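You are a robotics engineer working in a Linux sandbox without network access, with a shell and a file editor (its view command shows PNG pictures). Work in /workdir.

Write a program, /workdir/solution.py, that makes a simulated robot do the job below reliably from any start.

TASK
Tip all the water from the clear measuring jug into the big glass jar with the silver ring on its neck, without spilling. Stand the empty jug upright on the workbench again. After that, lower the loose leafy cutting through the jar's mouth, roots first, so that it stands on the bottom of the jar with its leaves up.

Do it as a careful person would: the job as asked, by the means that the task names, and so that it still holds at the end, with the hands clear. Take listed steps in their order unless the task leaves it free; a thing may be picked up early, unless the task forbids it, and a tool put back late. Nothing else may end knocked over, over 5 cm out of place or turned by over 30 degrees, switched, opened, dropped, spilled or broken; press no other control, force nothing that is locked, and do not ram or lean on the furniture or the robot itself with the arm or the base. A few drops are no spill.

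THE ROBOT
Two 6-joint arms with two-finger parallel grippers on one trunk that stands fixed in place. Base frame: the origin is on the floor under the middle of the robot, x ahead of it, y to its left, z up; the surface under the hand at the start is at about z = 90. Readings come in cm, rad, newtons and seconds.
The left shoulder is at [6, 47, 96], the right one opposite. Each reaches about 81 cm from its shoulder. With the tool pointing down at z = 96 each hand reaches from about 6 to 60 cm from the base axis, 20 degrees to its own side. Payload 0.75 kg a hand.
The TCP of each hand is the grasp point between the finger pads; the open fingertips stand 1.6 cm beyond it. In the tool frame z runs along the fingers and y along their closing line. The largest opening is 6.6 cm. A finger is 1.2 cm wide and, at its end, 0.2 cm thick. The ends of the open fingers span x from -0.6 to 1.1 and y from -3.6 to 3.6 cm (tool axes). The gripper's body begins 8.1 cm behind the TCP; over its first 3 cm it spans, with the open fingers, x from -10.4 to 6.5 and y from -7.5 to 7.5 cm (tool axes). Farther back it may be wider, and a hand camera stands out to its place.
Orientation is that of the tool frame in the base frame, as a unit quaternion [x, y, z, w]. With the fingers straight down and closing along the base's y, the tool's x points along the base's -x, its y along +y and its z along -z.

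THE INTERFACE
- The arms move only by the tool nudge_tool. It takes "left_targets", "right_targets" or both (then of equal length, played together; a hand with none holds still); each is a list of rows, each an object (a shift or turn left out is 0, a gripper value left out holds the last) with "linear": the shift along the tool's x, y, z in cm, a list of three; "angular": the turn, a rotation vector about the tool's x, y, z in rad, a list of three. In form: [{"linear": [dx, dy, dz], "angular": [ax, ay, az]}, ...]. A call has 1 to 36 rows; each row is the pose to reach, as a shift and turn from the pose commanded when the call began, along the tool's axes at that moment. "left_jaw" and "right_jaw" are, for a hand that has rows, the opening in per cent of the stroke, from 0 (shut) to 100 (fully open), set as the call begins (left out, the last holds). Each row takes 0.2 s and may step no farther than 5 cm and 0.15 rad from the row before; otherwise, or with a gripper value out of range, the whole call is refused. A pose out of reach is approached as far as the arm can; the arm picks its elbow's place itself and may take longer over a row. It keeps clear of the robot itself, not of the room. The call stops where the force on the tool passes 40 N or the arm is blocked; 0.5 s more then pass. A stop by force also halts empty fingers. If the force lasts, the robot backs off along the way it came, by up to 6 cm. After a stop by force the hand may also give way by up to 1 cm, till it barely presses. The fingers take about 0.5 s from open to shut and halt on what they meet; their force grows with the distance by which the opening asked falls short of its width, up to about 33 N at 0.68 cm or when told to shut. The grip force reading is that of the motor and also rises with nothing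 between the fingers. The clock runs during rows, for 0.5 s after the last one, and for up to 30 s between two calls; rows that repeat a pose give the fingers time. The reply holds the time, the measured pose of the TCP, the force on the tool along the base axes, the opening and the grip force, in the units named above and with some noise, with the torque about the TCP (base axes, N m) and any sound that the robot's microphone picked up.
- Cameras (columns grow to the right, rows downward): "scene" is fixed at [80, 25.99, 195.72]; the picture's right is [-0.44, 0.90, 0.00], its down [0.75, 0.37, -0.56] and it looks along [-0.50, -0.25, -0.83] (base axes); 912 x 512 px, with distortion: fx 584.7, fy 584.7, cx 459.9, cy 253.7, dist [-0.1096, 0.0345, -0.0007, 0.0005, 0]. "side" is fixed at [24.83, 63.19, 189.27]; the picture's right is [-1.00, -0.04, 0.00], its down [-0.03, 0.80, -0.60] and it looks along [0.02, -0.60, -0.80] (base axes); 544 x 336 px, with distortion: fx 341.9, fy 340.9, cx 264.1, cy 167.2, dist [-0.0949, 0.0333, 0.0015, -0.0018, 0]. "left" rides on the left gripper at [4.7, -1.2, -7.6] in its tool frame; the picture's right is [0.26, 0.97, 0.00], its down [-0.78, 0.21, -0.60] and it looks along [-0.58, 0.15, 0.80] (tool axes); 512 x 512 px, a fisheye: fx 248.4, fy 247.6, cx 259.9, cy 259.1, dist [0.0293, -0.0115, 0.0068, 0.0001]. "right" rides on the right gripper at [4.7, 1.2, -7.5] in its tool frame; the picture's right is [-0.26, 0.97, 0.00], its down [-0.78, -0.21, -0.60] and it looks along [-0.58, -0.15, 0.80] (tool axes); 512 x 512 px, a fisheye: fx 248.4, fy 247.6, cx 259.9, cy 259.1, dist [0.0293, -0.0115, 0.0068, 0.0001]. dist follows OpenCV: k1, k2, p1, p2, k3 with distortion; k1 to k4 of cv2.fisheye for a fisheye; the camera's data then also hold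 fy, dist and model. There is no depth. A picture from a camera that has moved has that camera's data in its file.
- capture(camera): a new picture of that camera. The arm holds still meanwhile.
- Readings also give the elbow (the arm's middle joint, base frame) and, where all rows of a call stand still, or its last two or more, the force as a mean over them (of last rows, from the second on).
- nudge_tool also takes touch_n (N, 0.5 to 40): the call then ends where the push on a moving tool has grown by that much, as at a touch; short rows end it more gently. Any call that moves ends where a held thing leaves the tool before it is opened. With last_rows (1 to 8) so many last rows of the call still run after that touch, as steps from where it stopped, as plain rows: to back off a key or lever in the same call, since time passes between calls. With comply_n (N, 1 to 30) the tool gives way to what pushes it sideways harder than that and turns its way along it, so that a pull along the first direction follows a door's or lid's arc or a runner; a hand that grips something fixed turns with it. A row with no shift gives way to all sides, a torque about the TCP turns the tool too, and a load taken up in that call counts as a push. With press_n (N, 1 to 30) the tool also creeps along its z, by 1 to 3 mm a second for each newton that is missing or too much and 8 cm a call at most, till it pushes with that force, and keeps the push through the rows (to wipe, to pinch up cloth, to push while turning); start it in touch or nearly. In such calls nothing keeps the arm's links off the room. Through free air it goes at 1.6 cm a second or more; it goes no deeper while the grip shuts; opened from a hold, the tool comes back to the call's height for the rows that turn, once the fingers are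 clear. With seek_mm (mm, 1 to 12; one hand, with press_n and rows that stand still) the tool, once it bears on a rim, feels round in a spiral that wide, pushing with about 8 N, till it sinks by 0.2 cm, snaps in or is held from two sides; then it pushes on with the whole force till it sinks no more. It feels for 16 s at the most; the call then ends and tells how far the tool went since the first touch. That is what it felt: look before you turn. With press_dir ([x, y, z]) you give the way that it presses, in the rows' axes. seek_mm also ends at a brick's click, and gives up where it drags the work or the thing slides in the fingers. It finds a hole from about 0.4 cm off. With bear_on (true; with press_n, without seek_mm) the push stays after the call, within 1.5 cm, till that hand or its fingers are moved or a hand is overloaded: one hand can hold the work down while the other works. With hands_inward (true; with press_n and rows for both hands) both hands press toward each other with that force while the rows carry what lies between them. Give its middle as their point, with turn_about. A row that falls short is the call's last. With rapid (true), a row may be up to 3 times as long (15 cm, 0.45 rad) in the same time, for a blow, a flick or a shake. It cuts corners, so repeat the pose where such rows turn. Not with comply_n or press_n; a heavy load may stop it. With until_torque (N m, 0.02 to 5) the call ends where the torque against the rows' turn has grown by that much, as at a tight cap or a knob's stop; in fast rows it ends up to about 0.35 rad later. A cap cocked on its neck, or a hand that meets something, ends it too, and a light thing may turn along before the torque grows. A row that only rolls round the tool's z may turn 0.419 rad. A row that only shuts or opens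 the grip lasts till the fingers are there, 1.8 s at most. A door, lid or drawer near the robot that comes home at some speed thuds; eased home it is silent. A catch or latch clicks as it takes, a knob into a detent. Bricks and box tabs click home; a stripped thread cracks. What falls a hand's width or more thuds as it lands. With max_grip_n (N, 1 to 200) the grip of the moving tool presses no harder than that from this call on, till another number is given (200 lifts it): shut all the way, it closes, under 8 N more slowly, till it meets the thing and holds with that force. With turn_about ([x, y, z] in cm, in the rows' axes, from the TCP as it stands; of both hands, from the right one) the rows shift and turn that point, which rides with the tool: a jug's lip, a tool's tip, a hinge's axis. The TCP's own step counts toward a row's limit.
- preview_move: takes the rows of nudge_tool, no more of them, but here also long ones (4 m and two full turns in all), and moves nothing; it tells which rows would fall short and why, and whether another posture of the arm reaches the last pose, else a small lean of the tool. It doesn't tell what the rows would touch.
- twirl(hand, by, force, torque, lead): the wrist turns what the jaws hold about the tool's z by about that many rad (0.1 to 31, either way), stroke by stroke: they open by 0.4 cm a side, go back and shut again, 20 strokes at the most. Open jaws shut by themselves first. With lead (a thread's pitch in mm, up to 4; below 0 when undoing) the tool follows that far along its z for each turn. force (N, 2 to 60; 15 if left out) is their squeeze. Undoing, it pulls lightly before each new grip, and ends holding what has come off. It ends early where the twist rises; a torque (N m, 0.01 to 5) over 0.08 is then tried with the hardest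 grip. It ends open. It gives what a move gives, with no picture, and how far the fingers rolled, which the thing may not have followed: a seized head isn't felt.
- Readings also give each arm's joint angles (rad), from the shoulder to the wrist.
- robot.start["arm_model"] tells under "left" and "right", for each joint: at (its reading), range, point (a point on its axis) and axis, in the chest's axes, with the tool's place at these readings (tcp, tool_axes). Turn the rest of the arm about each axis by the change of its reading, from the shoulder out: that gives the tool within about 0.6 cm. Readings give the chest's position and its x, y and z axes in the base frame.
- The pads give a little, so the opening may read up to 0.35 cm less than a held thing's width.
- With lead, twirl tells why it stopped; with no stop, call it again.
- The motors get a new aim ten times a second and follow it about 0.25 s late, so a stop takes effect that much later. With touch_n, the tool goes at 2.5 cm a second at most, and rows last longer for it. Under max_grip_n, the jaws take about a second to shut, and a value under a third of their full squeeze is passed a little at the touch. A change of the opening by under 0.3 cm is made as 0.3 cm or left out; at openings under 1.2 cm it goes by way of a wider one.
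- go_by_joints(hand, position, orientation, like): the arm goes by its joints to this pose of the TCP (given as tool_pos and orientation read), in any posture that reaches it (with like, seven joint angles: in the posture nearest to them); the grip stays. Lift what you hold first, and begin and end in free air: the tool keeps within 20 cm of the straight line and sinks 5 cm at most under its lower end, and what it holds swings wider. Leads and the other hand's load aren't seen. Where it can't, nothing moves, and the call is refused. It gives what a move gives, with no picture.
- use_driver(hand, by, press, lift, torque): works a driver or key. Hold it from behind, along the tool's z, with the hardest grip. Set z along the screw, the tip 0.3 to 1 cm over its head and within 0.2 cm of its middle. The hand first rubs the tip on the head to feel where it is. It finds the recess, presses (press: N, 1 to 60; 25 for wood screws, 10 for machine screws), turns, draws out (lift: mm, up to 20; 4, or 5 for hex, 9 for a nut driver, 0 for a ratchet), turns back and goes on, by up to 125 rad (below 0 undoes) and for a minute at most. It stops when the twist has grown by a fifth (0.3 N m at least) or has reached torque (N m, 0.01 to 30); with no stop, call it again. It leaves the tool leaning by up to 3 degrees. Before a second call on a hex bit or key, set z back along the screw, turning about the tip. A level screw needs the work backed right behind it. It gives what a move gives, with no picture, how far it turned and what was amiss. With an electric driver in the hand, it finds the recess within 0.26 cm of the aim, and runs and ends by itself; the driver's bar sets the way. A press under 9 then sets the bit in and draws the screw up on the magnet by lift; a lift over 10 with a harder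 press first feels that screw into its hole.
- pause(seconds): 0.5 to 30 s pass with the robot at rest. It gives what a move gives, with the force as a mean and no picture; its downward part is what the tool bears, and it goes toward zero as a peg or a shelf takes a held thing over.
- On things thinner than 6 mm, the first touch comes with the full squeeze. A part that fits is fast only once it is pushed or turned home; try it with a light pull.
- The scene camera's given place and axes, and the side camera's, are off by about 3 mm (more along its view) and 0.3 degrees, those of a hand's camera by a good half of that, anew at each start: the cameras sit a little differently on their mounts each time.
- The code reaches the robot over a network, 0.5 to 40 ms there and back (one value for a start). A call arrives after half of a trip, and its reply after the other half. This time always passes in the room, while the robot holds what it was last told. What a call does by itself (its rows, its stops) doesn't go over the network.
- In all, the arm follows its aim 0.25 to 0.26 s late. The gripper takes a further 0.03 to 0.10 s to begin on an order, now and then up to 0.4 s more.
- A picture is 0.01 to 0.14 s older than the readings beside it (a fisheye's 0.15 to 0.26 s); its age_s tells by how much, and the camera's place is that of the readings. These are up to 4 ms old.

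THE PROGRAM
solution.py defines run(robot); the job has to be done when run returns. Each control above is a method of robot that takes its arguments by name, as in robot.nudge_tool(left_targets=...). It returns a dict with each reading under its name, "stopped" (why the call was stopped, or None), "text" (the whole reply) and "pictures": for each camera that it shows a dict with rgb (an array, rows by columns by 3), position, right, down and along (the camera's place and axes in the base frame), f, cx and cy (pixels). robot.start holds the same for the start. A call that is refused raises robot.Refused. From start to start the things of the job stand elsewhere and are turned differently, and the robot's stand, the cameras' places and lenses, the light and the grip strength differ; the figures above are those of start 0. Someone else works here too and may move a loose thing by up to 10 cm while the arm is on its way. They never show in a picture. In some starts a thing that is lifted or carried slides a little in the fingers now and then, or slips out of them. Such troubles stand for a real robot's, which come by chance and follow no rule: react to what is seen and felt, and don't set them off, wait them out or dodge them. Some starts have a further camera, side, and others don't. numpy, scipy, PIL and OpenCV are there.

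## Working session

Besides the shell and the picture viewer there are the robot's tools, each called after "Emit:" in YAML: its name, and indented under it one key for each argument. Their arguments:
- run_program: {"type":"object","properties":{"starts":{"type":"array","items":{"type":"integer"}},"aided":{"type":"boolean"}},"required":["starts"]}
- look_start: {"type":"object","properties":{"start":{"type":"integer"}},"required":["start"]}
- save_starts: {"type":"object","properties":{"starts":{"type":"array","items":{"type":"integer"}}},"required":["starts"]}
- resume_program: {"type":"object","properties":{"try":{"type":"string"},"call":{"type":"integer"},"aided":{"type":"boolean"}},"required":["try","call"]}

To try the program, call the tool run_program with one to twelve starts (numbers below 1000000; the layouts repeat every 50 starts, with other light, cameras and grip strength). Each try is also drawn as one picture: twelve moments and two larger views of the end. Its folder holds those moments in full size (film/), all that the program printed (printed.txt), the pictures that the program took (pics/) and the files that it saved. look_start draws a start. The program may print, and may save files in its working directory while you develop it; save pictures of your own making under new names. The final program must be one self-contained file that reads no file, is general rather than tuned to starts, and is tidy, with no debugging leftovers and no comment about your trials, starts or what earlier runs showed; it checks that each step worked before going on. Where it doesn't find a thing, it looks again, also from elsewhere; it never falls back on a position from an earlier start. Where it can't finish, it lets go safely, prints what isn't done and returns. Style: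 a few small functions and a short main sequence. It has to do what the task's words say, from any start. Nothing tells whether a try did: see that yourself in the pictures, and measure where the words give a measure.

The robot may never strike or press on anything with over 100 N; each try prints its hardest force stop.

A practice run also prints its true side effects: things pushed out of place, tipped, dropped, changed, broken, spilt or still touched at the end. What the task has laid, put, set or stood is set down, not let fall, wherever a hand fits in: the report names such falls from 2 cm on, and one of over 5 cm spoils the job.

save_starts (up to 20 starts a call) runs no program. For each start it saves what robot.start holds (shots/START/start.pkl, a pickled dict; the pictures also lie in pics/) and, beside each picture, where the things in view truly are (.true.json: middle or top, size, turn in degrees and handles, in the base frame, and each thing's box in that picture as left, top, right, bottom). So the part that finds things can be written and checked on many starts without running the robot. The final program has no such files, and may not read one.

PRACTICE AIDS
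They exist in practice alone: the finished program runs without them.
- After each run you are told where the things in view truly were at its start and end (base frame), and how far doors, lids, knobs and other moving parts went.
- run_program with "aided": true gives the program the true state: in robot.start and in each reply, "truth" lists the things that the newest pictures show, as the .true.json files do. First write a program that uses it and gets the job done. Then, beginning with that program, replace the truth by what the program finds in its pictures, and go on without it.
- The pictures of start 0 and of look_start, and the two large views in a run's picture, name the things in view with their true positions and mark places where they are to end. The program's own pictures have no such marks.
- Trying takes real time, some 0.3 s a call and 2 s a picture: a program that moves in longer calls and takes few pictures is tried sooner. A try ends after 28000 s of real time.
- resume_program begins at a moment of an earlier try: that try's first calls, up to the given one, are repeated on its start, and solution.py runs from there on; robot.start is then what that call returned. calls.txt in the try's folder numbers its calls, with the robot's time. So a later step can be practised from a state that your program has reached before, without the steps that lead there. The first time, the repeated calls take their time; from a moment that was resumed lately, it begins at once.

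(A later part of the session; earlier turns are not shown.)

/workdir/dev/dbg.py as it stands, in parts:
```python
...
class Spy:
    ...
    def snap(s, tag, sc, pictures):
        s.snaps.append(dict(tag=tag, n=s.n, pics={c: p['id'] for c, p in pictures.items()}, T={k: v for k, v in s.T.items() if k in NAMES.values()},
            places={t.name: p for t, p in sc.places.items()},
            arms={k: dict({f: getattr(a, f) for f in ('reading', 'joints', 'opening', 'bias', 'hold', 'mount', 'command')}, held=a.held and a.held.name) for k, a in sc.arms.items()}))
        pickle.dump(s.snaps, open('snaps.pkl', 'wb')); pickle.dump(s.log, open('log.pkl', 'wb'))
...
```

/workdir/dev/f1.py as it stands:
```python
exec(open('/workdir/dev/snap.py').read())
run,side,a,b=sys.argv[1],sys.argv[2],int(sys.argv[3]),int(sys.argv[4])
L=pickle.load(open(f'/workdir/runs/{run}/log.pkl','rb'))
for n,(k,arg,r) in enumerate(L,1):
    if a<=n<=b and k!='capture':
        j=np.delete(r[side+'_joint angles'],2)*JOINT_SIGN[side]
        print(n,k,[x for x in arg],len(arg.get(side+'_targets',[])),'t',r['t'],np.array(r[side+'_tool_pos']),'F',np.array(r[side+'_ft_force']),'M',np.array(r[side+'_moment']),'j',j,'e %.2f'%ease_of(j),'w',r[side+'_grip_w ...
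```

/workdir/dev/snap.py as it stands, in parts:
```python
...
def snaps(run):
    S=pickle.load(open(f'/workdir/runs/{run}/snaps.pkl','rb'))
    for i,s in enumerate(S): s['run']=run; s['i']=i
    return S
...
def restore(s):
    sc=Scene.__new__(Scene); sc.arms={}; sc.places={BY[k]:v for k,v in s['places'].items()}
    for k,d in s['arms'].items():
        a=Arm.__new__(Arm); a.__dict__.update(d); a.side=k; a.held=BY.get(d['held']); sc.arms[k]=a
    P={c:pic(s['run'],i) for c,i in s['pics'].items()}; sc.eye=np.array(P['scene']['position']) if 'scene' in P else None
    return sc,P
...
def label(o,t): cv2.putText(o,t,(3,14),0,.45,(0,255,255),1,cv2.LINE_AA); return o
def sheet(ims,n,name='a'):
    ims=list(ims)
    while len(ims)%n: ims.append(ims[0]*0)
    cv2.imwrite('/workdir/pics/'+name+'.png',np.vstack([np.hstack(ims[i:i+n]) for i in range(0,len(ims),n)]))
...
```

```bash
cd /workdir && grep "PROBE\|!!" runs/018_start16/log.txt | cut -c1-150 | sed 's/PROBE//' | awk 'NR<=4 || !/^ \[ 0\.   0\.  1/'
```

```text
 [ 0.   0.  18.2] est [-0.1   0.56 18.21] true [-0.12  0.63 18.4 ] tilt 0 0 [29.8, -8.7, 98.7]
 [ 0.   0.  18.2] est [-0.12  0.6  18.2 ] true [-0.17  0.71 18.3 ] tilt 0 0 [29.8, -8.7, 98.7]
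 [ 0.   0.  17.2] est [-0.24  0.85 17.28] true [-0.17  0.94 17.4 ] tilt 0 0 [29.8, -8.7, 98.7]
 [ 0.   0.  16.3] est [-0.25  0.85 17.27] true [-0.18  0.95 17.4 ] tilt 0 0 [29.8, -8.7, 98.7]
  !! moved 32 big mason jar [29.7, -9.0, 98.8] 50.0 -> [29.9, -8.7, 98.7] 49.0 tilt 0
 [ 1.   0.  16.3] est [ 0.22  0.08 14.35] true [ 0.13  0.2  14.49] tilt 4 0 [29.9, -8.7, 98.7]
  !! moved 38 big mason jar [29.9, -8.7, 98.7] 49.0 -> [29.7, -8.6, 99.0] 51.0 tilt 6
  !! moved 39 big mason jar [29.7, -8.6, 99.0] 51.0 -> [28.0, -5.4, 98.8] 50.0 tilt 1
 [ 0.87  0.5  16.3 ] est [-0.72  1.43 17.36] true [-0.58  1.63 17.64] tilt 2 1 [28.0, -5.6, 98.8]
  !! moved 51 big mason jar [28.0, -5.6, 98.8] 50.0 -> [28.1, -5.9, 98.9] 49.0 tilt 3
  !! moved 53 big mason jar [28.1, -5.9, 98.9] 48.0 -> [28.3, -5.6, 98.7] 47.0 tilt 0
  !! call 53 nudge_tool  ['stopped in row 4 (right hand): the force on the tool passed its limit at 40 N (the readings are from after the stop); the c
```

```bash
cd /workdir && python - <<'E'
exec(open('/workdir/dev/snap.py').read())
S=snaps('016_start10'); ims=[]
for i in (23,25,26):
    sc,P=restore(S[i])
    for c in ('right','left'):
        ims.append(label(cv2.resize(np.clip(P[c]['rgb'][...,::-1]*1.3,0,255).astype(np.uint8),(430,430)),f'{i} {c}'))
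sheet([ims[0],ims[2],ims[4],ims[1],ims[3],ims[5]],3)
E
python dev/f1.py 016_start10 right 170 193 | cut -c1-190; python dev/f1.py 016_start20 right 220 229 | cut -c1-190
```

```text
171 nudge_tool ['right_targets'] 3 t 276.2 [ 37.98 -29.32 111.18] F [ 4.8 13.4 -2.1] M [-0.03  0.03 -0.37] j [ 1.07  0.07  2.01 -1.49  1.72  2.09] e 1.59 w 2.09 0.0
172 nudge_tool ['right_targets', 'right_jaw'] 5 t 277.9 [ 37.99 -29.35 111.19] F [2.5 6.3 0.1] M [-0.04  0.02 -0.07] j [ 1.07  0.07  2.01 -1.49  1.72  2.09] e 1.59 w 0.21 26.9
173 nudge_tool ['right_targets'] 6 t 279.6 [ 37.87 -28.83 116.72] F [ 2.5  1.  -8.4] M [0.16 0.22 0.25] j [ 1.08  0.02  1.87 -1.51  1.76  1.89] e 1.42 w 0.21 26.9
174 pause ['seconds'] 0 t 280.6 [ 37.87 -28.82 116.79] F [ 2.6  3.4 -7. ] M [0.15 0.19 0.28] j [ 1.08  0.02  1.86 -1.51  1.76  1.89] e 1.42 w 0.21 27.2
178 nudge_tool ['left_targets', 'left_jaw'] 0 t 289.0 [ 37.82 -28.85 116.99] F [ 3.2  4.1 -4. ] M [0.08 0.11 0.15] j [ 1.08  0.01  1.86 -1.51  1.77  1.89] e 1.42 w 0.21 26.8
179 nudge_tool ['left_targets'] 0 t 293.7 [ 37.8  -28.86 117.07] F [ 2.7  4.7 -3.5] M [0.12 0.07 0.12] j [ 1.08  0.01  1.86 -1.51  1.77  1.89] e 1.42 w 0.21 27.1
180 pause ['seconds'] 0 t 294.7 [ 37.79 -28.86 117.08] F [ 2.6  4.7 -2.9] M [0.1  0.05 0.12] j [ 1.08  0.01  1.86 -1.51  1.77  1.89] e 1.42 w 0.21 27.1
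184 nudge_tool ['right_targets'] 16 t 305.9 [ 38.7   -9.8  118.45] F [ -4.5 -12.5  -3. ] M [ 0.11  0.01 -0.32] j [ 1.22  0.09  1.73 -1.71  1.16  1.84] e 3.09 w 0.0 21.2
185 pause ['seconds'] 0 t 306.9 [ 38.7   -9.77 118.47] F [ -4.5 -11.4  -2.5] M [ 0.11  0.04 -0.35] j [ 1.22  0.09  1.73 -1.71  1.15  1.84] e 3.09 w 0.0 21.5
189 nudge_tool ['right_targets'] 26 t 311.4 [ 39.03  -3.15 129.38] F [1.  3.8 3.4] M [-0.03  0.03 -0.16] j [ 1.23  0.19  1.22 -1.49  0.98  1.38] e 1.06 w 0.0 20.8
190 nudge_tool ['right_targets', 'right_jaw'] 5 t 313.1 [ 39.03  -3.15 129.36] F [-0.2  4.1  2.7] M [ 0.03  0.13 -0.13] j [ 1.23  0.19  1.22 -1.49  0.98  1.37] e 1.06 w 2.09 0.0
191 nudge_tool ['right_targets'] 3 t 314.2 [ 37.97  -2.77 128.25] F [ 7.5 18.7  6.4] M [0.   0.06 0.34] j [ 1.26  0.18  1.26 -1.5   1.01  1.39] e 1.17 w 2.09 0.0
192 nudge_tool ['right_targets'] 4 t 315.6 [ 35.61  -4.15 129.89] F [ 6.8 17.4  6.6] M [0.02 0.08 0.32] j [ 1.31  0.12  1.3  -1.51  1.06  1.4 ] e 1.31 w 2.09 0.1
193 nudge_tool ['right_targets'] 5 t 317.1 [ 32.03  -4.97 130.01] F [ 4.7 17.4  5.9] M [ 0.01 -0.14  0.28] j [ 1.39  0.06  1.37 -1.53  1.13  1.42] e 1.56 w 2.09 0.0
220 nudge_tool ['right_targets'] 4 t 352.4 [ 35.1    8.27 127.63] F [-18.  -16.7 -13.6] M [ 0.23  0.05 -0.2 ] j [ 0.83  0.54  0.67  1.2   1.02 -1.14] e 0.06 w 0.0 24.6
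221 pause ['seconds'] 0 t 353.5 [ 35.1    8.27 127.65] F [-16.6 -16.7 -13. ] M [ 0.23  0.05 -0.24] j [ 0.83  0.54  0.66  1.2   1.02 -1.14] e 0.05 w 0.0 24.1
225 nudge_tool ['right_targets'] 29 t 358.4 [ 35.14   8.26 129.99] F [-9.4 -7.  -3.2] M [ 0.25  0.03 -0.24] j [ 0.82  0.7   0.28  1.11  1.13 -0.92] e -0.10 w 0.0 23.9
226 nudge_tool ['right_targets'] 29 t 364.7 [ 37.83  -0.33 128.09] F [15.5 13.  12.6] M [ 0.07 -0.08 -0.15] j [ 0.65  0.36  0.95  1.35  1.17 -1.3 ] e 0.42 w 0.0 25.1
227 nudge_tool ['right_targets'] 29 t 371.0 [ 39.19  -5.73 116.31] F [14.7 10.2  1.9] M [-0.07 -0.12 -0.34] j [ 0.53  0.27  1.48  1.52  1.23 -1.77] e 1.95 w 0.0 24.3
228 nudge_tool ['right_targets'] 32 t 378.1 [ 42.07 -19.19 121.25] F [-5.6 -0.6 -0.3] M [-0.02 -0.02 -0.09] j [ 0.23  0.43  1.07  1.5   1.9  -1.62] e 0.67 w 0.0 24.0
229 nudge_tool ['right_targets'] 13 t 381.2 [ 43.17 -18.56 114.74] F [ 1.8 -0.1  5.1] M [0.04 0.07 0.15] j [ 0.24  0.48  1.2   1.44  1.87 -1.79] e 1.01 w 0.0 24.6
```

View /workdir/pics/a.png

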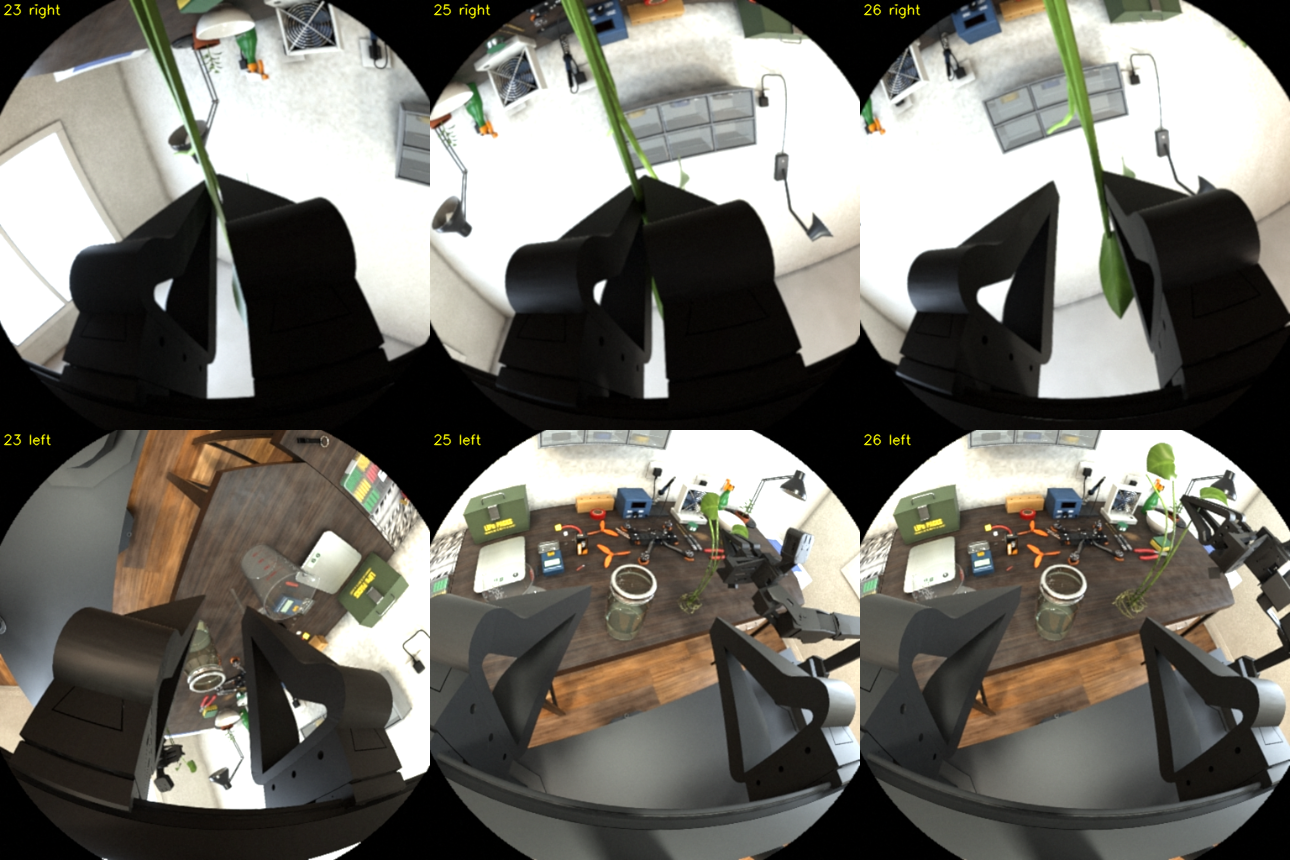

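```bash
cd /workdir; ls; wc -l src/*; cat mk.sh; cat src/a_geometry.py src/b_things.py
```

```text
__pycache__
crop.py
dev
mk.sh
pics
runs
shots
solution.py
src
src_v1
src_v2
src_v3
src_v4
start0
tab.py
   89 src/a_geometry.py
  112 src/b_things.py
  209 src/c_vision.py
   82 src/d_kinematics.py
   89 src/e_arm.py
  113 src/f_scene.py
  188 src/g_plan.py
  261 src/h_steps.py
 1143 total
#!/bin/bash
# mk.sh [0|1|final]
cd /workdir
if [ "$1" = final ]; then cat src/*.py > solution.py; else (cat src/*.py; echo "CHEAT=$1"; cat dev/h.py) > solution.py; fi
python -m py_compile solution.py && wc -l solution.py
"""Pour the jug into the jar, stand the jug down again, then stand the cutting in the jar.

Things are found by fitting line models to the pictures. Grasps and paths are chosen with a
model of the arm. Units are cm and rad; a pose is a 4 x 4 matrix in the base frame.
"""
from collections import namedtuple
from contextlib import suppress
from itertools import product

import cv2
import numpy as np
from numpy.linalg import inv, norm
from scipy import ndimage
from scipy.interpolate import CubicSpline
from scipy.optimize import least_squares
from scipy.spatial.transform import Rotation

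DEG = np.pi / 180
BENCH = 90.0


class Trouble(Exception):
    """A step could not be done."""


# ---------------------------------------------------------------- poses

def shift(x=0.0, y=0.0, z=0.0):
    offset = np.stack(np.broadcast_arrays(x, y, z), -1)
    pose = np.tile(np.eye(4), offset.shape[:-1] + (1, 1))
    pose[..., :3, 3] = offset
    return pose


def turn(axis, angle):
    i, j = {"x": (1, 2), "y": (2, 0), "z": (0, 1)}[axis]
    pose = np.tile(np.eye(4), np.shape(angle) + (1, 1))
    pose[..., i, i] = pose[..., j, j] = np.cos(angle)
    pose[..., j, i] = np.sin(angle)
    pose[..., i, j] = -np.sin(angle)
    return pose


def from_vector(vector):
    """The pose for a shift and a rotation vector."""
    vector = np.asarray(vector, float)
    pose = shift(*vector[..., :3].T)
    pose[..., :3, :3] = Rotation.from_rotvec(vector[..., 3:]).as_matrix()
    return pose


def to_vector(pose):
    return np.concatenate([pose[..., :3, 3], Rotation.from_matrix(pose[..., :3, :3]).as_rotvec()], -1)


def place(pose, points):
    """Points (n x 3) moved by one pose or by each of several."""
    return points @ np.swapaxes(pose[..., :3, :3], -1, -2) + pose[..., None, :3, 3]


def wrap(angle):
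    return (angle + np.pi) % (2 * np.pi) - np.pi


def heading(pose):
    return np.arctan2(pose[1, 0], pose[0, 0])


def lean(pose):
    return np.arccos(np.clip(pose[2, 2], -1, 1))


def standing(x, y, yaw=0.0):
    return shift(x, y, BENCH) @ turn("z", yaw)


def upright(pose):
    return standing(*pose[:2, 3], heading(pose))


def line(start, end, count):
    """Poses evenly spaced from start to end."""
    return start @ from_vector(np.linspace(0, 1, count)[:, None] * to_vector(inv(start) @ end))


def grid(*axes):
    return [a.ravel() for a in np.meshgrid(*axes, indexing="ij")]


# ---------------------------------------------------------------- the things

def curve(knots, spacing):
    knots = np.array(knots, float)
    run = np.r_[0, np.cumsum(norm(np.diff(knots, axis=0), axis=1))]
    return CubicSpline(run, knots, bc_type="natural")(np.linspace(0, run[-1], int(run[-1] / spacing) + 1))


def circle(radius, z, count, span=np.pi):
    angle = np.linspace(-span, span, count, endpoint=False) + span / count
    radius = radius(abs(angle)) if callable(radius) else radius
    return np.c_[radius * np.cos(angle), radius * np.sin(angle), np.full(count, z)]


def blob(centre, radius):
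    """A round patch, as three short wide lines that cross."""
    return [(centre + np.outer([-0.15, 0.15], radius * axis), radius) for axis in np.eye(3)]


class Lines:
    """Lines, given as (points, half width), that stand out in one channel by about `contrast`. Edges have no width."""

    def __init__(self, channel, contrast, *lines):
        self.channel, self.contrast = channel, contrast
        self.points = np.vstack([points for points, _ in lines])
        steps = np.vstack([np.gradient(points, axis=0) for points, _ in lines])
        self.ahead = self.points + 0.2 * steps / norm(steps, axis=1)[:, None]
        self.radius = np.concatenate([np.full(len(points), radius) for points, radius in lines])


class Thing:
    """`lines` give its pose, `core` its place at any yaw, `patches` confirm it, `balls` are its bulk.

    `outline` gives finer lines for an eye at a known place in the thing's frame.
    A `stout` thing keeps shut fingers apart and is felt when it is set down.
    """

    def __init__(self, name, lines, core, patches, balls, yaws, outline=None, stout=False):
        self.name, self.lines, self.core, self.patches, self.yaws = name, lines, core, patches, yaws
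        self.outline, self.stout = outline or (lambda eye: lines), stout
        self.balls = np.vstack([np.c_[np.atleast_2d(p), np.full(len(np.atleast_2d(p)), r)] for p, r in balls])


def wall_radius(z):
    return 4.85 + 0.075 * z


def rod_edges(points, radii, eye):
    across = np.cross(np.gradient(points, axis=0), points - eye)
    across *= norm(across * radii, axis=1, keepdims=True) / np.sum(across ** 2, 1, keepdims=True)
    return (points + across, 0), (points - across, 0)


def jug_outline(eye):
    """The rim, the two sides, the near half of the foot and the handle."""
    facing = np.arctan2(eye[1], eye[0])
    spread = np.arccos(np.clip(wall_radius(eye[2]) / np.hypot(*eye[:2]), -0.9, 0.9))
    heights = np.linspace(1, 11.5, 22)
    side = np.c_[wall_radius(heights), 0 * heights, heights]
    sides = [(place(pose, side), 0) for pose in turn("z", facing + np.array([-spread, spread]))]
    foot = place(turn("z", facing + np.pi * (eye[2] < 0)), circle(4.7, 0.1, 30, spread if eye[2] > 0 else np.pi - spread))
    return Lines("grey", 0.06, *rod_edges(circle(rim_radius, JUG_HEIGHT, 48), 0.22, eye), *sides, (foot, 0),
                 *rod_edges(HANDLE, [0.52, 1.05, 0.52], eye))


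def jar_outline(eye):
    """The flat top of the ring, which looks narrower where it is seen at a slant."""
    ring = circle(3.97, JAR_HEIGHT, 48)
    across = np.cross(np.gradient(ring, axis=0), ring - eye)
    return Lines("grey", 0.2, (ring, 0.36 * norm(across[:, :2], axis=1) / norm(across, axis=1)))


def rim_radius(angle):
    """The jug's rim, by the angle from its handle; the spout lies opposite."""
    return np.interp(angle / DEG, [120, 135, 147, 155, 162, 168, 174, 180],
                     [5.86, 5.9, 6.01, 6.25, 6.57, 6.9, 7.05, 7.08])


JUG_HEIGHT, JAR_HEIGHT, JAR_FLOOR = 14.45, 17.4, 0.4
LIP = np.array([-7.05, 0.0, JUG_HEIGHT])
HANDLE = curve([[6.3, 0, 13.7], [7.3, 0, 13.7], [8.4, 0, 13.4], [9.25, 0, 12.6], [9.62, 0, 11.3], [9.55, 0, 9],
                [9.42, 0, 6], [9.3, 0, 3.5]], 0.45)
HANDLE_TOP = curve([[6.6, 0, 13.6], [7.6, 0, 13.55], [8.7, 0, 13.2]], 0.3)
STEMS = [
    [[0.29, 0.17, 2.5], [0.74, 0.04, 7], [0.9, -0.33, 12], [0.47, -0.6, 17], [0.02, -0.91, 21], [-0.21, -1.08, 23.5]],
    [[0.97, -0.23, 2.5], [0.97, -0.21, 7.3], [0.41, 0.03, 11.9], [-0.58, -0.89, 16.35], [-1.97, -1.77, 19.15],
     [-4.03, -3.45, 23.1]],
    [[-0.49, -0.35, 2.5], [-0.42, -0.32, 7], [-0.7, -0.74, 12], [-1.66, -1.48, 16], [-2.98, -1.99, 18.2],
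     [-4.4, -2.35, 19.26], [-7.9, -2.85, 20.2], [-12.1, -3.49, 21.2]]]
LEAVES = np.array([[0.2, -1.05, 25.3], [-5.7, -5.65, 25.3]])
ALL_YAWS = np.arange(0, 360, 6) * DEG

JUG = Thing("jug",
            Lines("grey", 0.06, (circle(rim_radius, JUG_HEIGHT, 90), 0.1), (HANDLE_TOP, 1.0)),
            Lines("grey", 0.06, (circle(5.9, JUG_HEIGHT, 36), 0.1)),
            Lines("grey", 0.1, (HANDLE_TOP, 1.0), *blob([0, 0, 1.5], 5.0)),
            [(circle(3.8, 12.6, 10), 2.3), (circle(3.2, 7.5, 8), 2.4), (circle(2.8, 2.0, 8), 2.2),
             ([-6, 0, 13.6], 1.2), (curve([[8, 0, 13], [9.5, 0, 11], [9.4, 0, 4]], 2.2), 1.3)], ALL_YAWS, jug_outline, True)
JAR = Thing("jar",
            Lines("grey", 0.3, (circle(3.97, JAR_HEIGHT, 48), 0.36)),
            Lines("grey", 0.3, (circle(3.97, JAR_HEIGHT, 24), 0.36)),
            Lines("green", 0.03, *blob([0, 0, 1.5], 5.0)),
            [(circle(3.3, 16.3, 12), 1.2), (circle(2.5, 12.5, 8), 2.5), ([[0, 0, 8], [0, 0, 4]], 5.0)], [0.0], jar_outline)
CUTTING = Thing("cutting",
                Lines("green", 0.05, *[(curve(stem, 0.6), 0.2) for stem in STEMS]),
                Lines("green", 0.05, (curve([[0.3, -0.15, 4], [0.2, -0.35, 13]], 0.7), 0.8), *blob([0, 0, 2], 3.0)),
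                Lines("green", 0.08, *blob([0, 0, 2], 3.0), *blob(LEAVES[0], 1.8), *blob(LEAVES[1], 2.8)),
                [([0, 0, 2], 3.0), (curve([[0.1, -0.3, 6], [0.3, -0.35, 13], [0, -0.85, 22]], 2.5), 1.2),
                 (curve(STEMS[1][3:], 2), 0.6), (curve(STEMS[2][3:], 1.8), 0.6),
                 (LEAVES[0], 2.0), (LEAVES[1], 2.9)], ALL_YAWS)
```

```bash
cd /workdir; cat src/c_vision.py src/d_kinematics.py
```

```text
# ---------------------------------------------------------------- seeing

class Frame:
    """A pose that a fit may correct: parent, pivot, a correction within `doubt`, then offset."""

    def __init__(self, pivot, doubt, parent=None, offset=np.eye(4)):
        self.pivot, self.doubt, self.parent, self.offset = pivot, np.array(doubt), parent, offset
        self.error = np.zeros(6)

    def chain(self):
        return [self] + (self.parent.chain() if self.parent else [])

    def pose(self, errors=None):
        error = errors[self] if errors else self.error
        own = self.pivot @ from_vector(error * self.doubt) @ self.offset
        return self.parent.pose(errors) @ own if self.parent else own


def camera_pose(picture):
    axes = Rotation.from_matrix(np.array([picture[k] for k in ("right", "down", "along")], float).T)
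    return from_vector(np.r_[picture["position"], axes.as_rotvec()])


def unhidden(eye, points, balls):
    """Which points no ball hides from the eye."""
    balls = balls[norm(balls[:, :3] - eye, axis=1) > balls[:, 3] + 0.5]
    distance = norm(points - eye, axis=1)[:, None]
    along = (points - eye) / distance @ (balls[:, :3] - eye).T
    hit = np.sum((balls[:, :3] - eye) ** 2, 1) - along ** 2 < (0.9 * balls[:, 3]) ** 2
    return ~np.any(hit & (along > 0) & (along < distance), 1)


class View:
    """A picture and its camera's frame; `balls` are the robot's parts, which hide what lies behind them."""

    def __init__(self, picture, frame, balls):
        self.frame, self.size = frame, np.array(picture["rgb"].shape[1::-1])
        self.focal = np.array([picture["f"], picture.get("fy", picture["f"])])
        self.centre = np.array([picture["cx"], picture["cy"]])
        self.dist = np.r_[picture.get("dist", []), np.zeros(5)]
        self.fisheye = picture.get("model") == "fisheye"
        self.balls = place_balls(inv(frame.pose()), balls)
        rgb = cv2.GaussianBlur(picture["rgb"].astype(np.float32), (0, 0), 0.8 if self.fisheye else 0.65)
        grey = rgb.mean(2)
        green = (rgb[..., 1] - (rgb[..., 0] + rgb[..., 2]) / 2) / (cv2.blur(grey, (7, 7)) + 25)
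        grey = np.log(grey + 15)
        self.maps = {"grey": grey, "green": green, "slope": 2 * np.dstack(np.gradient(grey)[::-1])}

    def pixels(self, points):
        """The pixels of points given in the camera's frame."""
        k, x, y, z = self.dist, points[..., 0], points[..., 1], points[..., 2]
        if self.fisheye:
            off = np.hypot(x, y) + 1e-9
            angle = np.arctan2(off, z)
            scale = angle * np.polyval([k[3], k[2], k[1], k[0], 1], angle ** 2) / off
            u, v = x * scale, y * scale
        else:
            x, y = x / z, y / z
            r2 = x * x + y * y
            scale = np.polyval([k[4], k[1], k[0], 1], r2)
            u = x * scale + 2 * k[2] * x * y + k[3] * (r2 + 2 * x * x)
            v = y * scale + 2 * k[3] * x * y + k[2] * (r2 + 2 * y * y)
        return np.stack([u, v], -1) * self.focal + self.centre

    def sees(self, points):
        """Which points, given in the camera's frame, lie in the picture and are not hidden."""
        pixel, distance = self.pixels(points), norm(points, axis=-1)
        inside = np.all((pixel > 4) & (pixel < self.size - 5), -1) & (points[:, 2] > 0.52 * distance)
        return inside & unhidden(np.zeros(3), points, self.balls)

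    def trace(self, lines, local):
        """Pixels, normals and half widths of lines at poses given in the camera's frame."""
        points = place(local, lines.points)
        pixel = self.pixels(points)
        step = self.pixels(place(local, lines.ahead)) - pixel
        normal = step[..., ::-1] * [1, -1] / (norm(step, axis=-1, keepdims=True) + 1e-9)
        return pixel, normal, lines.radius * self.focal[0] / norm(points, axis=-1)

    def ridge(self, lines, pixel, normal, width, flanks=(1, -1)):
        """How a band of that half width stands out from both its sides, or an edge of none; 1 is a plain line."""
        def at(offset, channel=lines.channel):
            where = (pixel + normal * offset[..., None]).astype(np.float32)
            return cv2.remap(self.maps[channel], where, None, cv2.INTER_LINEAR, borderMode=cv2.BORDER_REPLICATE)
        if not width.any():
            slope = at(width, "slope").view(np.complex64)[..., 0] * (normal @ [1, -1j])
            return (abs(slope.real) - abs(slope.imag)) / lines.contrast
        middle, flank = (at(0.6 * width) + at(-0.6 * width) + at(0 * width)) / 3, 1.15 * width + 1.7
        return (middle - np.maximum(at(flanks[0] * flank), at(flanks[1] * flank))) / lines.contrast

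    def support(self, lines, poses):
        """For each pose, the share of the lines that the picture bears out."""
        parts = np.array_split(inv(self.frame.pose()) @ poses, len(poses) // 3000 + 1)
        return np.concatenate([np.clip(self.ridge(lines, *self.trace(lines, p)), -0.4, 1).mean(1) for p in parts])


def free_flanks(pixel, normal, width):
    """How many flank widths off, to either side of each band, no other band lies."""
    steps = np.outer([1, -1], [1, 1.6, 2.2, 2.8, 3.4])
    apart = (pixel + (steps[..., None] * (1.15 * width + 1.7))[..., None] * normal)[..., None, :] - pixel
    across = np.sum(apart * normal, -1)
    covered = np.any((abs(across) < width + 1.2) & (np.sum(apart ** 2, -1) - across ** 2 < (1.7 * width) ** 2), -1)
    return np.take_along_axis(steps, covered.argmin(1), 1)


def likeness(thing, view, poses):
    return 0.7 * view.support(thing.lines, poses) + 0.3 * view.support(thing.patches, poses)


def candidates(thing, view):
    """The likeliest poses in one picture of a thing that stands on the bench."""
    xs, ys = np.arange(16, 70, 0.3), np.arange(-60, 60, 0.3)
    spots = standing(*grid(xs, ys))
    shown = view.sees(place(inv(view.frame.pose()), spots[:, :3, 3] + thing.core.points.mean(0)))
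    score = np.full(len(spots), -1.0)
    score[shown] = view.support(thing.core, spots[shown])
    score = score.reshape(len(xs), len(ys))
    peaks = np.argwhere(score == ndimage.maximum_filter(score, 9))
    near, best = np.arange(-0.9, 1, 0.225), []
    for i, j in peaks[np.argsort(-score[tuple(peaks.T)])[:6]]:
        poses = standing(*grid(xs[i] + near, ys[j] + near, thing.yaws))
        like = likeness(thing, view, poses)
        best.append((like.max(), poses[like.argmax()]))
    return [pose for _, pose in sorted(best, key=lambda pair: -pair[0])[:2]]


class Sight:
    """One thing in one view, with the marks where the picture has its lines."""

    def __init__(self, view, thing, frame):
        self.view, self.frame = view, frame
        self.lines = thing.outline(inv(self.local())[:3, 3])
        self.marks, self.support, self.shown = None, 0.0, 0.0

    def local(self, errors=None):
        return inv(self.view.frame.pose(errors)) @ self.frame.pose(errors)

    def slopes(self, frames):
        """The lines' pixels, and how they move with each error of the frames."""
        steps = 1e-3 * np.eye(6 * len(frames) + 1)[:, 1:]
        errors = {frame: frame.error + steps[:, 6 * i:6 * i + 6] for i, frame in enumerate(frames)}
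        pixel = self.view.pixels(place(self.local(errors), self.lines.points))
        return pixel[0], np.moveaxis(pixel[1:] - pixel[0], 0, -1) / 1e-3

    def match(self, frames, spread):
        """Look round the lines for the best match that errors of covariance `spread` allow."""
        points, ahead = place(self.local(), self.lines.points), place(self.local(), self.lines.ahead)
        shown = self.view.sees(points) & (norm(np.cross(ahead, points), axis=1) > 0.07 * norm(points, axis=1))
        self.marks, self.support, self.shown = None, 0.0, shown.mean()
        if shown.sum() < 12:
            return
        pixel, normal, width = (part[shown] for part in self.view.trace(self.lines, self.local()))
        sways = self.slopes(frames)[1][shown] @ np.linalg.cholesky(spread)
        sways = sways @ np.linalg.svd(np.vstack(sways), False)[2][:6].T
        reach = int(np.clip(3 * norm(sways, axis=2).max(), 10, 56))
        offsets = np.transpose(grid(*[np.arange(-reach, reach + 1)] * 2))
        flanks = free_flanks(pixel, normal, width)
        ridges = np.clip(self.view.ridge(self.lines, pixel + offsets[:, None], normal, width, flanks), 0, 1)
        best, chance = best_sway(ridges.reshape(2 * reach + 1, 2 * reach + 1, -1).astype(np.float32), sways)
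        near = pixel + sways @ best + np.linspace(-1, 1, 7)[:, None, None] * normal * (1.2 + width[:, None] / 4)
        profile = self.view.ridge(self.lines, near, normal, width, flanks)
        weight = np.clip(profile.max(0), 0, 1)
        self.support = (weight.mean() - chance) / (1.001 - chance)
        if self.support > 0.42:
            self.marks = shown, near[profile.argmax(0), np.arange(len(pixel))], normal, weight / (1 + width / 4)

    def equations(self, frames):
        """Weighted rows and right-hand sides that pull the lines onto their marks."""
        shown, marks, normal, weight = self.marks
        pixel, slopes = self.slopes(frames)
        miss = np.sum((marks - pixel[shown]) * normal, -1)
        weight = weight / np.sqrt(1 + np.minimum(miss * weight, 4 * np.median(abs(miss)) + 3) ** 2)
        return np.einsum("nik,ni,n->nk", slopes[shown], normal, weight), miss * weight


def best_sway(ridges, sways):
    """The mix of sways that lays the lines on the highest ridges round them, and the score of mere chance."""
    rng, middle, each = np.random.default_rng(0), len(ridges) // 2, np.arange(len(sways))
    size = norm(sways, axis=(0, 1)) / np.sqrt(len(sways))
    tried = 1.3 * rng.standard_normal((int(min(60 * np.prod(1 + size / 1.5), 16000)), len(size)))
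    for slack in 3, 2, 1, 0:
        wide = cv2.dilate(ridges, np.ones((2 * slack + 1, 2 * slack + 1)))
        column, row = np.clip(np.rint(tried @ sways.transpose(1, 2, 0)).astype(int) + middle, 0, 2 * middle)
        top = tried[np.argsort(0.003 * np.sum(tried ** 2, 1) - wide[column, row, each].mean(1))[:60]]
        jitter = np.linspace(0, 1, 40)[:, None, None] * np.minimum(0.7 * slack / size, 0.7)
        tried = np.vstack(top + jitter * rng.standard_normal((40,) + top.shape))
    return top[0], cv2.dilate(ridges, np.ones((2, 2))).mean()


def fit(sights):
    """Correct the frames of cameras and things together, till the things' lines lie on the pictures."""
    frames = list(dict.fromkeys(f for s in sights for f in s.view.frame.chain() + s.frame.chain()))

    def system(chosen):
        parts = [sight.equations(frames) for sight in chosen if sight.marks]
        rows = np.vstack([np.eye(6 * len(frames))] + [rows for rows, _ in parts])
        sides = np.concatenate([-frame.error for frame in frames] + [sides for _, sides in parts])
        return rows.T @ rows, rows.T @ sides

    for sight in sights:
        sight.match(frames, np.eye(6 * len(frames)))
        sight.marks = None
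    sights = sorted((s for s in sights if s.support > 0.3), key=lambda s: (1 - s.support) / s.shown)
    for scale, sight in product((1, 0.3), sights):
        sight.match(frames, scale ** 2 * inv(system([s for s in sights if s is not sight])[0]))
        for _ in range(3):
            for frame, step in zip(frames, np.linalg.solve(*system(sights)).reshape(-1, 6)):
                frame.error = frame.error + step


# ---------------------------------------------------------------- the arm's model

SHOULDER = {"left": np.array([6.0, 47.0, 96.0]), "right": np.array([6.0, -47.0, 96.0])}
JOINT_SIGN = {"left": np.array([-1, 1, 1, -1, 1, -1]), "right": np.ones(6)}
LOWEST = np.array([-3.05, -1.81, 0.035, -2.95, 0.17, -2.95])
HIGHEST = np.array([3.05, 1.22, 3.1, 2.95, 2.2, 2.95])
UPPER_ARM, FOREARM, HAND = np.array([5.96, 0.0, 30.0]), 30.0, 19.97
LEVEL = turn("y", np.pi / 2)
STROKE = 6.6


def links(side, joints):
    """The poses of elbow, wrist and tool."""
    q = np.moveaxis(joints, -1, 0)
    elbow = shift(*SHOULDER[side]) @ turn("z", q[0]) @ turn("y", q[1]) @ shift(*UPPER_ARM) @ turn("y", q[2] - np.pi / 2)
    wrist = elbow @ shift(FOREARM) @ turn("x", q[3]) @ turn("y", q[4])
    return elbow, wrist, wrist @ turn("x", q[5]) @ shift(HAND) @ LEVEL


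def solve(side, path):
    """Joints along tool paths (..., n, 4, 4); the wrist always stays bent the same way."""
    wrist = path[..., :3, 3] - HAND * path[..., :3, 2] - SHOULDER[side]
    upper, offset = norm(UPPER_ARM), np.arctan2(UPPER_ARM[0], UPPER_ARM[2])
    out, distance = norm(wrist[..., :2], axis=-1), norm(wrist, axis=-1)
    fold = np.arccos(np.clip((distance ** 2 - upper ** 2 - FOREARM ** 2) / (2 * upper * FOREARM), -1, 1))
    swing = np.arctan2(wrist[..., 1], wrist[..., 0])
    tip = np.arctan2(out, wrist[..., 2]) - np.arctan2(FOREARM * np.sin(fold), upper + FOREARM * np.cos(fold)) - offset
    rest = turn("y", np.pi / 2 - tip - fold - offset) @ turn("z", -swing) @ path @ inv(LEVEL)
    twist = np.unwrap(np.arctan2(rest[..., 1, 0], -rest[..., 2, 0]))
    roll = np.unwrap(np.arctan2(rest[..., 0, 1], rest[..., 0, 2]))
    return np.stack([swing, tip, fold + offset, twist, np.arccos(np.clip(rest[..., 0, 0], -1, 1)), roll], -1)


def ease_of(joints):
    """How well the arm can work at these joints: 1 with ease, 0 just about, less not at all.

    An arm that is nearly straight is avoided, as its friction then reads as a great force.
    """
    tip, fold = np.exp(1j * joints[..., 1]), np.exp(1j * joints[..., 2])
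    wrist = tip * (complex(UPPER_ARM[2], UPPER_ARM[0]) + FOREARM * fold)
    stops = np.minimum(joints - LOWEST, HIGHEST - joints).min(-1)
    bent = (joints[..., 2] - 0.5) / 0.7
    return np.min([(stops - 0.08) / 0.25, bent * abs(bent), (wrist.imag - 6) / 6], 0)


def gripper_balls(opening):
    y = opening / 2
    fingers = [(x, s * (y + out), z, r) for s in (-1, 1) for x, out, z, r in
               [(0.4, 0.2, 1.0, 0.7), (0.4, 0.7, -0.3, 1.1), (0.3, 1.2, -2, 1.7), (1.4, 1.4, -4.3, 1.7), (-1.3, 1.4, -4.3, 1.6),
                (1.5, 2.6, -5.8, 1.6), (-1.5, 2.6, -5.8, 1.6)]]
    rail = [(0, y, -8.3, 2.5) for y in (-6, -3, 0, 3, 6)]
    cameras = [(5, 0, -7.8, 2.0), (-5, 0, -12, 2.0), (-8.5, 0, -11.5, 3.2)]
    return np.array(fingers + rail + cameras + [(-1, 0, -12, 3.0), (0, 0, -16, 3.5), (0, 0, -20, 3.6)])


def place_balls(pose, balls):
    centres = place(pose, balls[:, :3])
    return np.concatenate([centres, np.broadcast_to(balls[:, 3:], centres.shape[:-1] + (1,))], -1)


def arm_balls(side, joints, tool_balls):
    """The balls of forearm and tool."""
    elbow, _, tool = links(side, joints)
    forearm = np.array([(x, 0, 0, 3.6) for x in range(0, 30, 5)])
    return np.concatenate([place_balls(elbow, forearm), place_balls(tool, tool_balls)], -2)


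def shoulder_balls(side, joints):
    """The balls of the arm's foot and upper arm."""
    turret = shift(*SHOULDER[side]) @ turn("z", joints[..., 0])
    foot = place_balls(turret, np.array([(0, 0, -2, 7.5), (0, 0, -9, 10.0)]))
    upper = place_balls(turret @ turn("y", joints[..., 1]), np.array([(0, 0, z, 3.8) for z in range(8, 31, 5)]))
    return np.concatenate([foot, upper], -2)


def gap(balls, others):
    """The least distance between balls (..., n, 4) and others (..., m, 4)."""
    squares = (np.sum(balls[..., :, None, :3] ** 2, -1) + np.sum(others[..., None, :, :3] ** 2, -1)
               - 2 * balls[..., :3] @ np.swapaxes(others[..., :3], -1, -2))
    return np.min(np.sqrt(np.maximum(squares, 0)) - balls[..., :, None, 3] - others[..., None, :, 3], axis=(-1, -2))
```

```bash
cd /workdir; cat src/e_arm.py src/f_scene.py
```

```text
# ---------------------------------------------------------------- moving

FAST, CAREFUL, SLOW = (3.5, 0.12), (1.6, 0.06), (0.6, 0.03)


def timed(side, path, pace):
    """Rows along a path that start and end gently; `pace` is the most cm and rad in a row.

    The straighter the arm, the more slowly its elbow moves.
    """
    steps, fold = to_vector(inv(path[:-1]) @ path[1:]), solve(side, path)[:, 2]
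    elbow = abs(np.diff(fold)) / np.clip(np.minimum(fold[:-1], fold[1:]) - 0.65, 0.15, 1) / FAST[1]
    cost = np.max([norm(steps[:, :3], axis=1) / pace[0], norm(steps[:, 3:], axis=1) / pace[1], elbow], 0)
    spent = np.r_[0, np.cumsum(cost + 1e-6)]
    count = int(spent[-1]) + 3
    speed = np.minimum(np.minimum(np.arange(count) + 1, count - np.arange(count)), 3)
    index = np.interp(spent[-1] * np.cumsum(speed) / speed.sum(), spent, np.arange(len(path)))
    first = np.minimum(index.astype(int), len(steps) - 1)
    return path[first] @ from_vector(steps[first] * (index - first)[:, None])


class Arm:
    """One arm. `bias` leads from the tool's reading to its true pose, `hold` from there to what it holds."""

    def __init__(self, robot, side):
        self.robot, self.side = robot, side
        self.note(robot.start)
        self.command, self.bias = self.reading, np.eye(4)
        self.mount = inv(self.reading) @ camera_pose(robot.start["pictures"][side])
        self.held, self.hold, self.first_hold, self.trail = None, None, None, []
        self.gape, self.slipped, self.haste = None, False, 1.0

    def note(self, reply):
        rotation = Rotation.from_quat(reply[self.side + "_orientation"]).as_rotvec()
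        self.reading = from_vector(np.r_[reply[self.side + "_tool_pos"], rotation])
        self.joints = np.delete(reply[self.side + "_joint angles"], 2) * JOINT_SIGN[self.side]
        self.opening, self.upthrust = reply[self.side + "_grip_width"], reply[self.side + "_ft_force"][2]

    @property
    def pose(self):
        return self.reading @ self.bias

    @property
    def empty(self):
        return self.slipped or (self.held.stout and self.opening < 0.15)

    def balls(self):
        tool = place_balls(self.bias, gripper_balls(self.opening))
        return np.vstack([arm_balls(self.side, self.joints, tool), shoulder_balls(self.side, self.joints)])

    def send(self, poses, **options):
        """One call through commanded poses."""
        rows = [{"linear": v[:3].tolist(), "angular": v[3:].tolist()} for v in to_vector(inv(self.command) @ poses)]
        reply = self.robot.nudge_tool(**{self.side + "_targets": rows}, **options)
        self.note(reply)
        self.command = self.reading if reply["stopped"] else poses[-1]
        if reply["stopped"]:
            self.slipped = "left the tool" in reply["stopped"]
            self.haste = self.haste if self.slipped else 0.5
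            raise Trouble(f"the {self.side} arm was stopped: {reply['stopped']}")

    def play(self, commands, pace):
        rows = timed(self.side, np.concatenate([[self.command], commands]), self.haste * np.array(pace))
        for part in np.array_split(rows, (len(rows) - 1) // min(36, int(2.8 / pace[1])) + 1):
            self.send(part)

    def follow(self, path, pace=CAREFUL):
        """Take the true tool through poses, keeping the lead that the command has on the reading."""
        path = np.reshape(path, (-1, 4, 4)) @ inv(self.bias)
        path[:, :3, 3] += self.command[:3, 3] - self.reading[:3, 3]
        path[:, :3, :3] = self.command[:3, :3] @ self.reading[:3, :3].T @ path[:, :3, :3]
        self.play(path, pace)

    def settle(self, target, within=0.2):
        for _ in range(5):
            miss = to_vector(inv(self.pose) @ target)
            if norm(miss[:3]) < within and norm(miss[3:]) < 4 * within * DEG:
                break
            self.follow(target, SLOW)

    def swing(self, stops):
        """Go straight from one set of joint angles to the next."""
        joints = np.vstack([np.linspace(a, b, 25)[1:] for a, b in zip([self.joints, *stops], stops)])
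        self.play(links(self.side, joints)[2], FAST)

    def jaws(self, opening):
        self.send(np.array([self.command] * 5), **{self.side + "_jaw": 100 * opening / STROKE})


# ---------------------------------------------------------------- what is where

FIXED_DOUBT = [0.25] * 3 + [0.2 * DEG] * 3
HAND_DOUBT = [0.4] * 3 + [2.2 * DEG, 2.2 * DEG, 3.5 * DEG]
MOUNT_DOUBT = [0.05] * 3 + [0.1 * DEG] * 3
STANDING_DOUBT = [0.8, 0.8, 0.1, 0.2 * DEG, 0.2 * DEG, 5 * DEG]
GUESS_DOUBT = [1.8, 1.8, 0.1, 0.2 * DEG, 0.2 * DEG, 6 * DEG]
HOLD_DOUBT = [0.3, 0.15, 0.3] + [3 * DEG] * 3
SLID_DOUBT = [0.9, 0.3, 0.9, 4 * DEG, 8 * DEG, 4 * DEG]


class Look:
    """Things fitted to a set of pictures, from where they are believed to be or from a guess."""

    def __init__(self, scene, pictures, things, guess=None):
        self.scene, self.frames = scene, {}
        self.hands = {side: Frame(arm.reading @ from_vector(0.7 * to_vector(arm.bias)) @ shift(z=-10), HAND_DOUBT, offset=shift(z=10))
                      for side, arm in scene.arms.items()}
        balls = np.vstack([arm.balls() for arm in scene.arms.values()])
        self.views = {name: View(picture, self.camera(name, picture), balls) for name, picture in pictures.items()}
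        for thing in things:
            arm, guessed = scene.holder(thing), guess is not None and thing is things[-1]
            pose = guess if guessed else scene.where(thing)
            if arm:
                self.frames[thing] = Frame(np.eye(4), SLID_DOUBT if guessed else HOLD_DOUBT, self.hands[arm.side],
                                           inv(arm.pose) @ pose)
            else:
                self.frames[thing] = Frame(pose, GUESS_DOUBT if guessed else STANDING_DOUBT)
        self.sights = {(thing, name): Sight(view, thing, self.frames[thing])
                       for thing in things for name, view in self.views.items()}
        fit(list(self.sights.values()))

    def camera(self, name, picture):
        if name in self.hands:
            return Frame(self.scene.arms[name].mount, MOUNT_DOUBT, self.hands[name])
        return Frame(camera_pose(picture), FIXED_DOUBT)

    def cameras(self, thing):
        """The cameras that bear the thing out."""
        return [name for name in self.views if self.sights[thing, name].marks]

    def doubts(self, thing):
        """Whether the thing may have been moved: the fixed camera misses it, or one camera alone bears it out."""
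        fixed = self.sights[thing, "scene"]
        return len(self.cameras(thing)) < 2 or (fixed.shown > 0.5 and fixed.support < 0.55)

    def evidence(self, thing):
        pose = self.frames[thing].pose()[None]
        return sum(self.sights[thing, name].shown * (likeness(thing, self.views[name], pose)[0] + self.sights[thing, name].support)
                   for name in self.cameras(thing))

    def keep(self):
        used = {frame for s in self.sights.values() if s.marks for frame in {*s.view.frame.chain()} ^ {*s.frame.chain()}}
        for side, arm in self.scene.arms.items():
            if self.hands[side] in used:
                arm.bias = inv(arm.reading) @ self.hands[side].pose()
        for thing, frame in self.frames.items():
            if frame.parent:
                self.scene.holder(thing).hold = inv(frame.parent.pose()) @ frame.pose()
            else:
                self.scene.places[thing] = upright(frame.pose())
        return self


class Scene:
    """The two arms and where the things are believed to be."""

    def __init__(self, robot):
        self.robot = robot
        self.arms = {side: Arm(robot, side) for side in SHOULDER}
        self.eye = np.array(robot.start["pictures"]["scene"]["position"])
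        self.places, self.tried = {}, []

    def where(self, thing):
        holder = self.holder(thing)
        return holder.pose @ holder.hold if holder else self.places[thing]

    def holder(self, thing):
        return next((arm for arm in self.arms.values() if arm.held is thing), None)

    def other(self, arm):
        return next(other for other in self.arms.values() if other is not arm)

    def travel(self, arm, goal):
        if np.max(abs(goal - arm.joints)) > 0.06:
            arm.swing(route(Room(self, arm.side), arm.joints, goal, arm.opening))

    def capture(self):
        reply = self.robot.pause(seconds=0.5)
        for arm in self.arms.values():
            arm.note(reply)
        return {name: self.robot.capture(camera=name)["pictures"][name] for name in ("scene", *self.arms)}

    def look(self, thing):
        """Measure the thing and the jar afresh; gives the cameras that see the thing."""
        pictures = self.capture()
        look = Look(self, pictures, [JAR, thing])
        if any([self.find(pictures, other) for other in (JAR, thing) if look.doubts(other)]):
            look = Look(self, pictures, [JAR, thing])
        if not look.cameras(JAR) and any(look.sights[JAR, name].shown > 0.7 for name in pictures):
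            raise Trouble("the jar is not where it was")
        return look.keep().cameras(thing)

    def find(self, pictures, thing):
        """Search for a thing on the bench, or below where it was held; it counts as found where two cameras agree."""
        things = [JAR, thing] if JAR in self.places and thing is not JAR else [thing]
        if self.holder(thing):
            guesses = shift(z=-np.arange(0, 7, 2)) @ self.where(thing)
        else:
            guesses = [pose for view in Look(self, pictures, []).views.values() for pose in candidates(thing, view)]
            guesses += [self.places[thing]] if thing in self.places else []
        best = max((Look(self, pictures, things, guess) for guess in guesses), key=lambda look: look.evidence(thing))
        return len(best.cameras(thing)) > 1 and best.evidence(thing) > 1.2 and best.keep()
```

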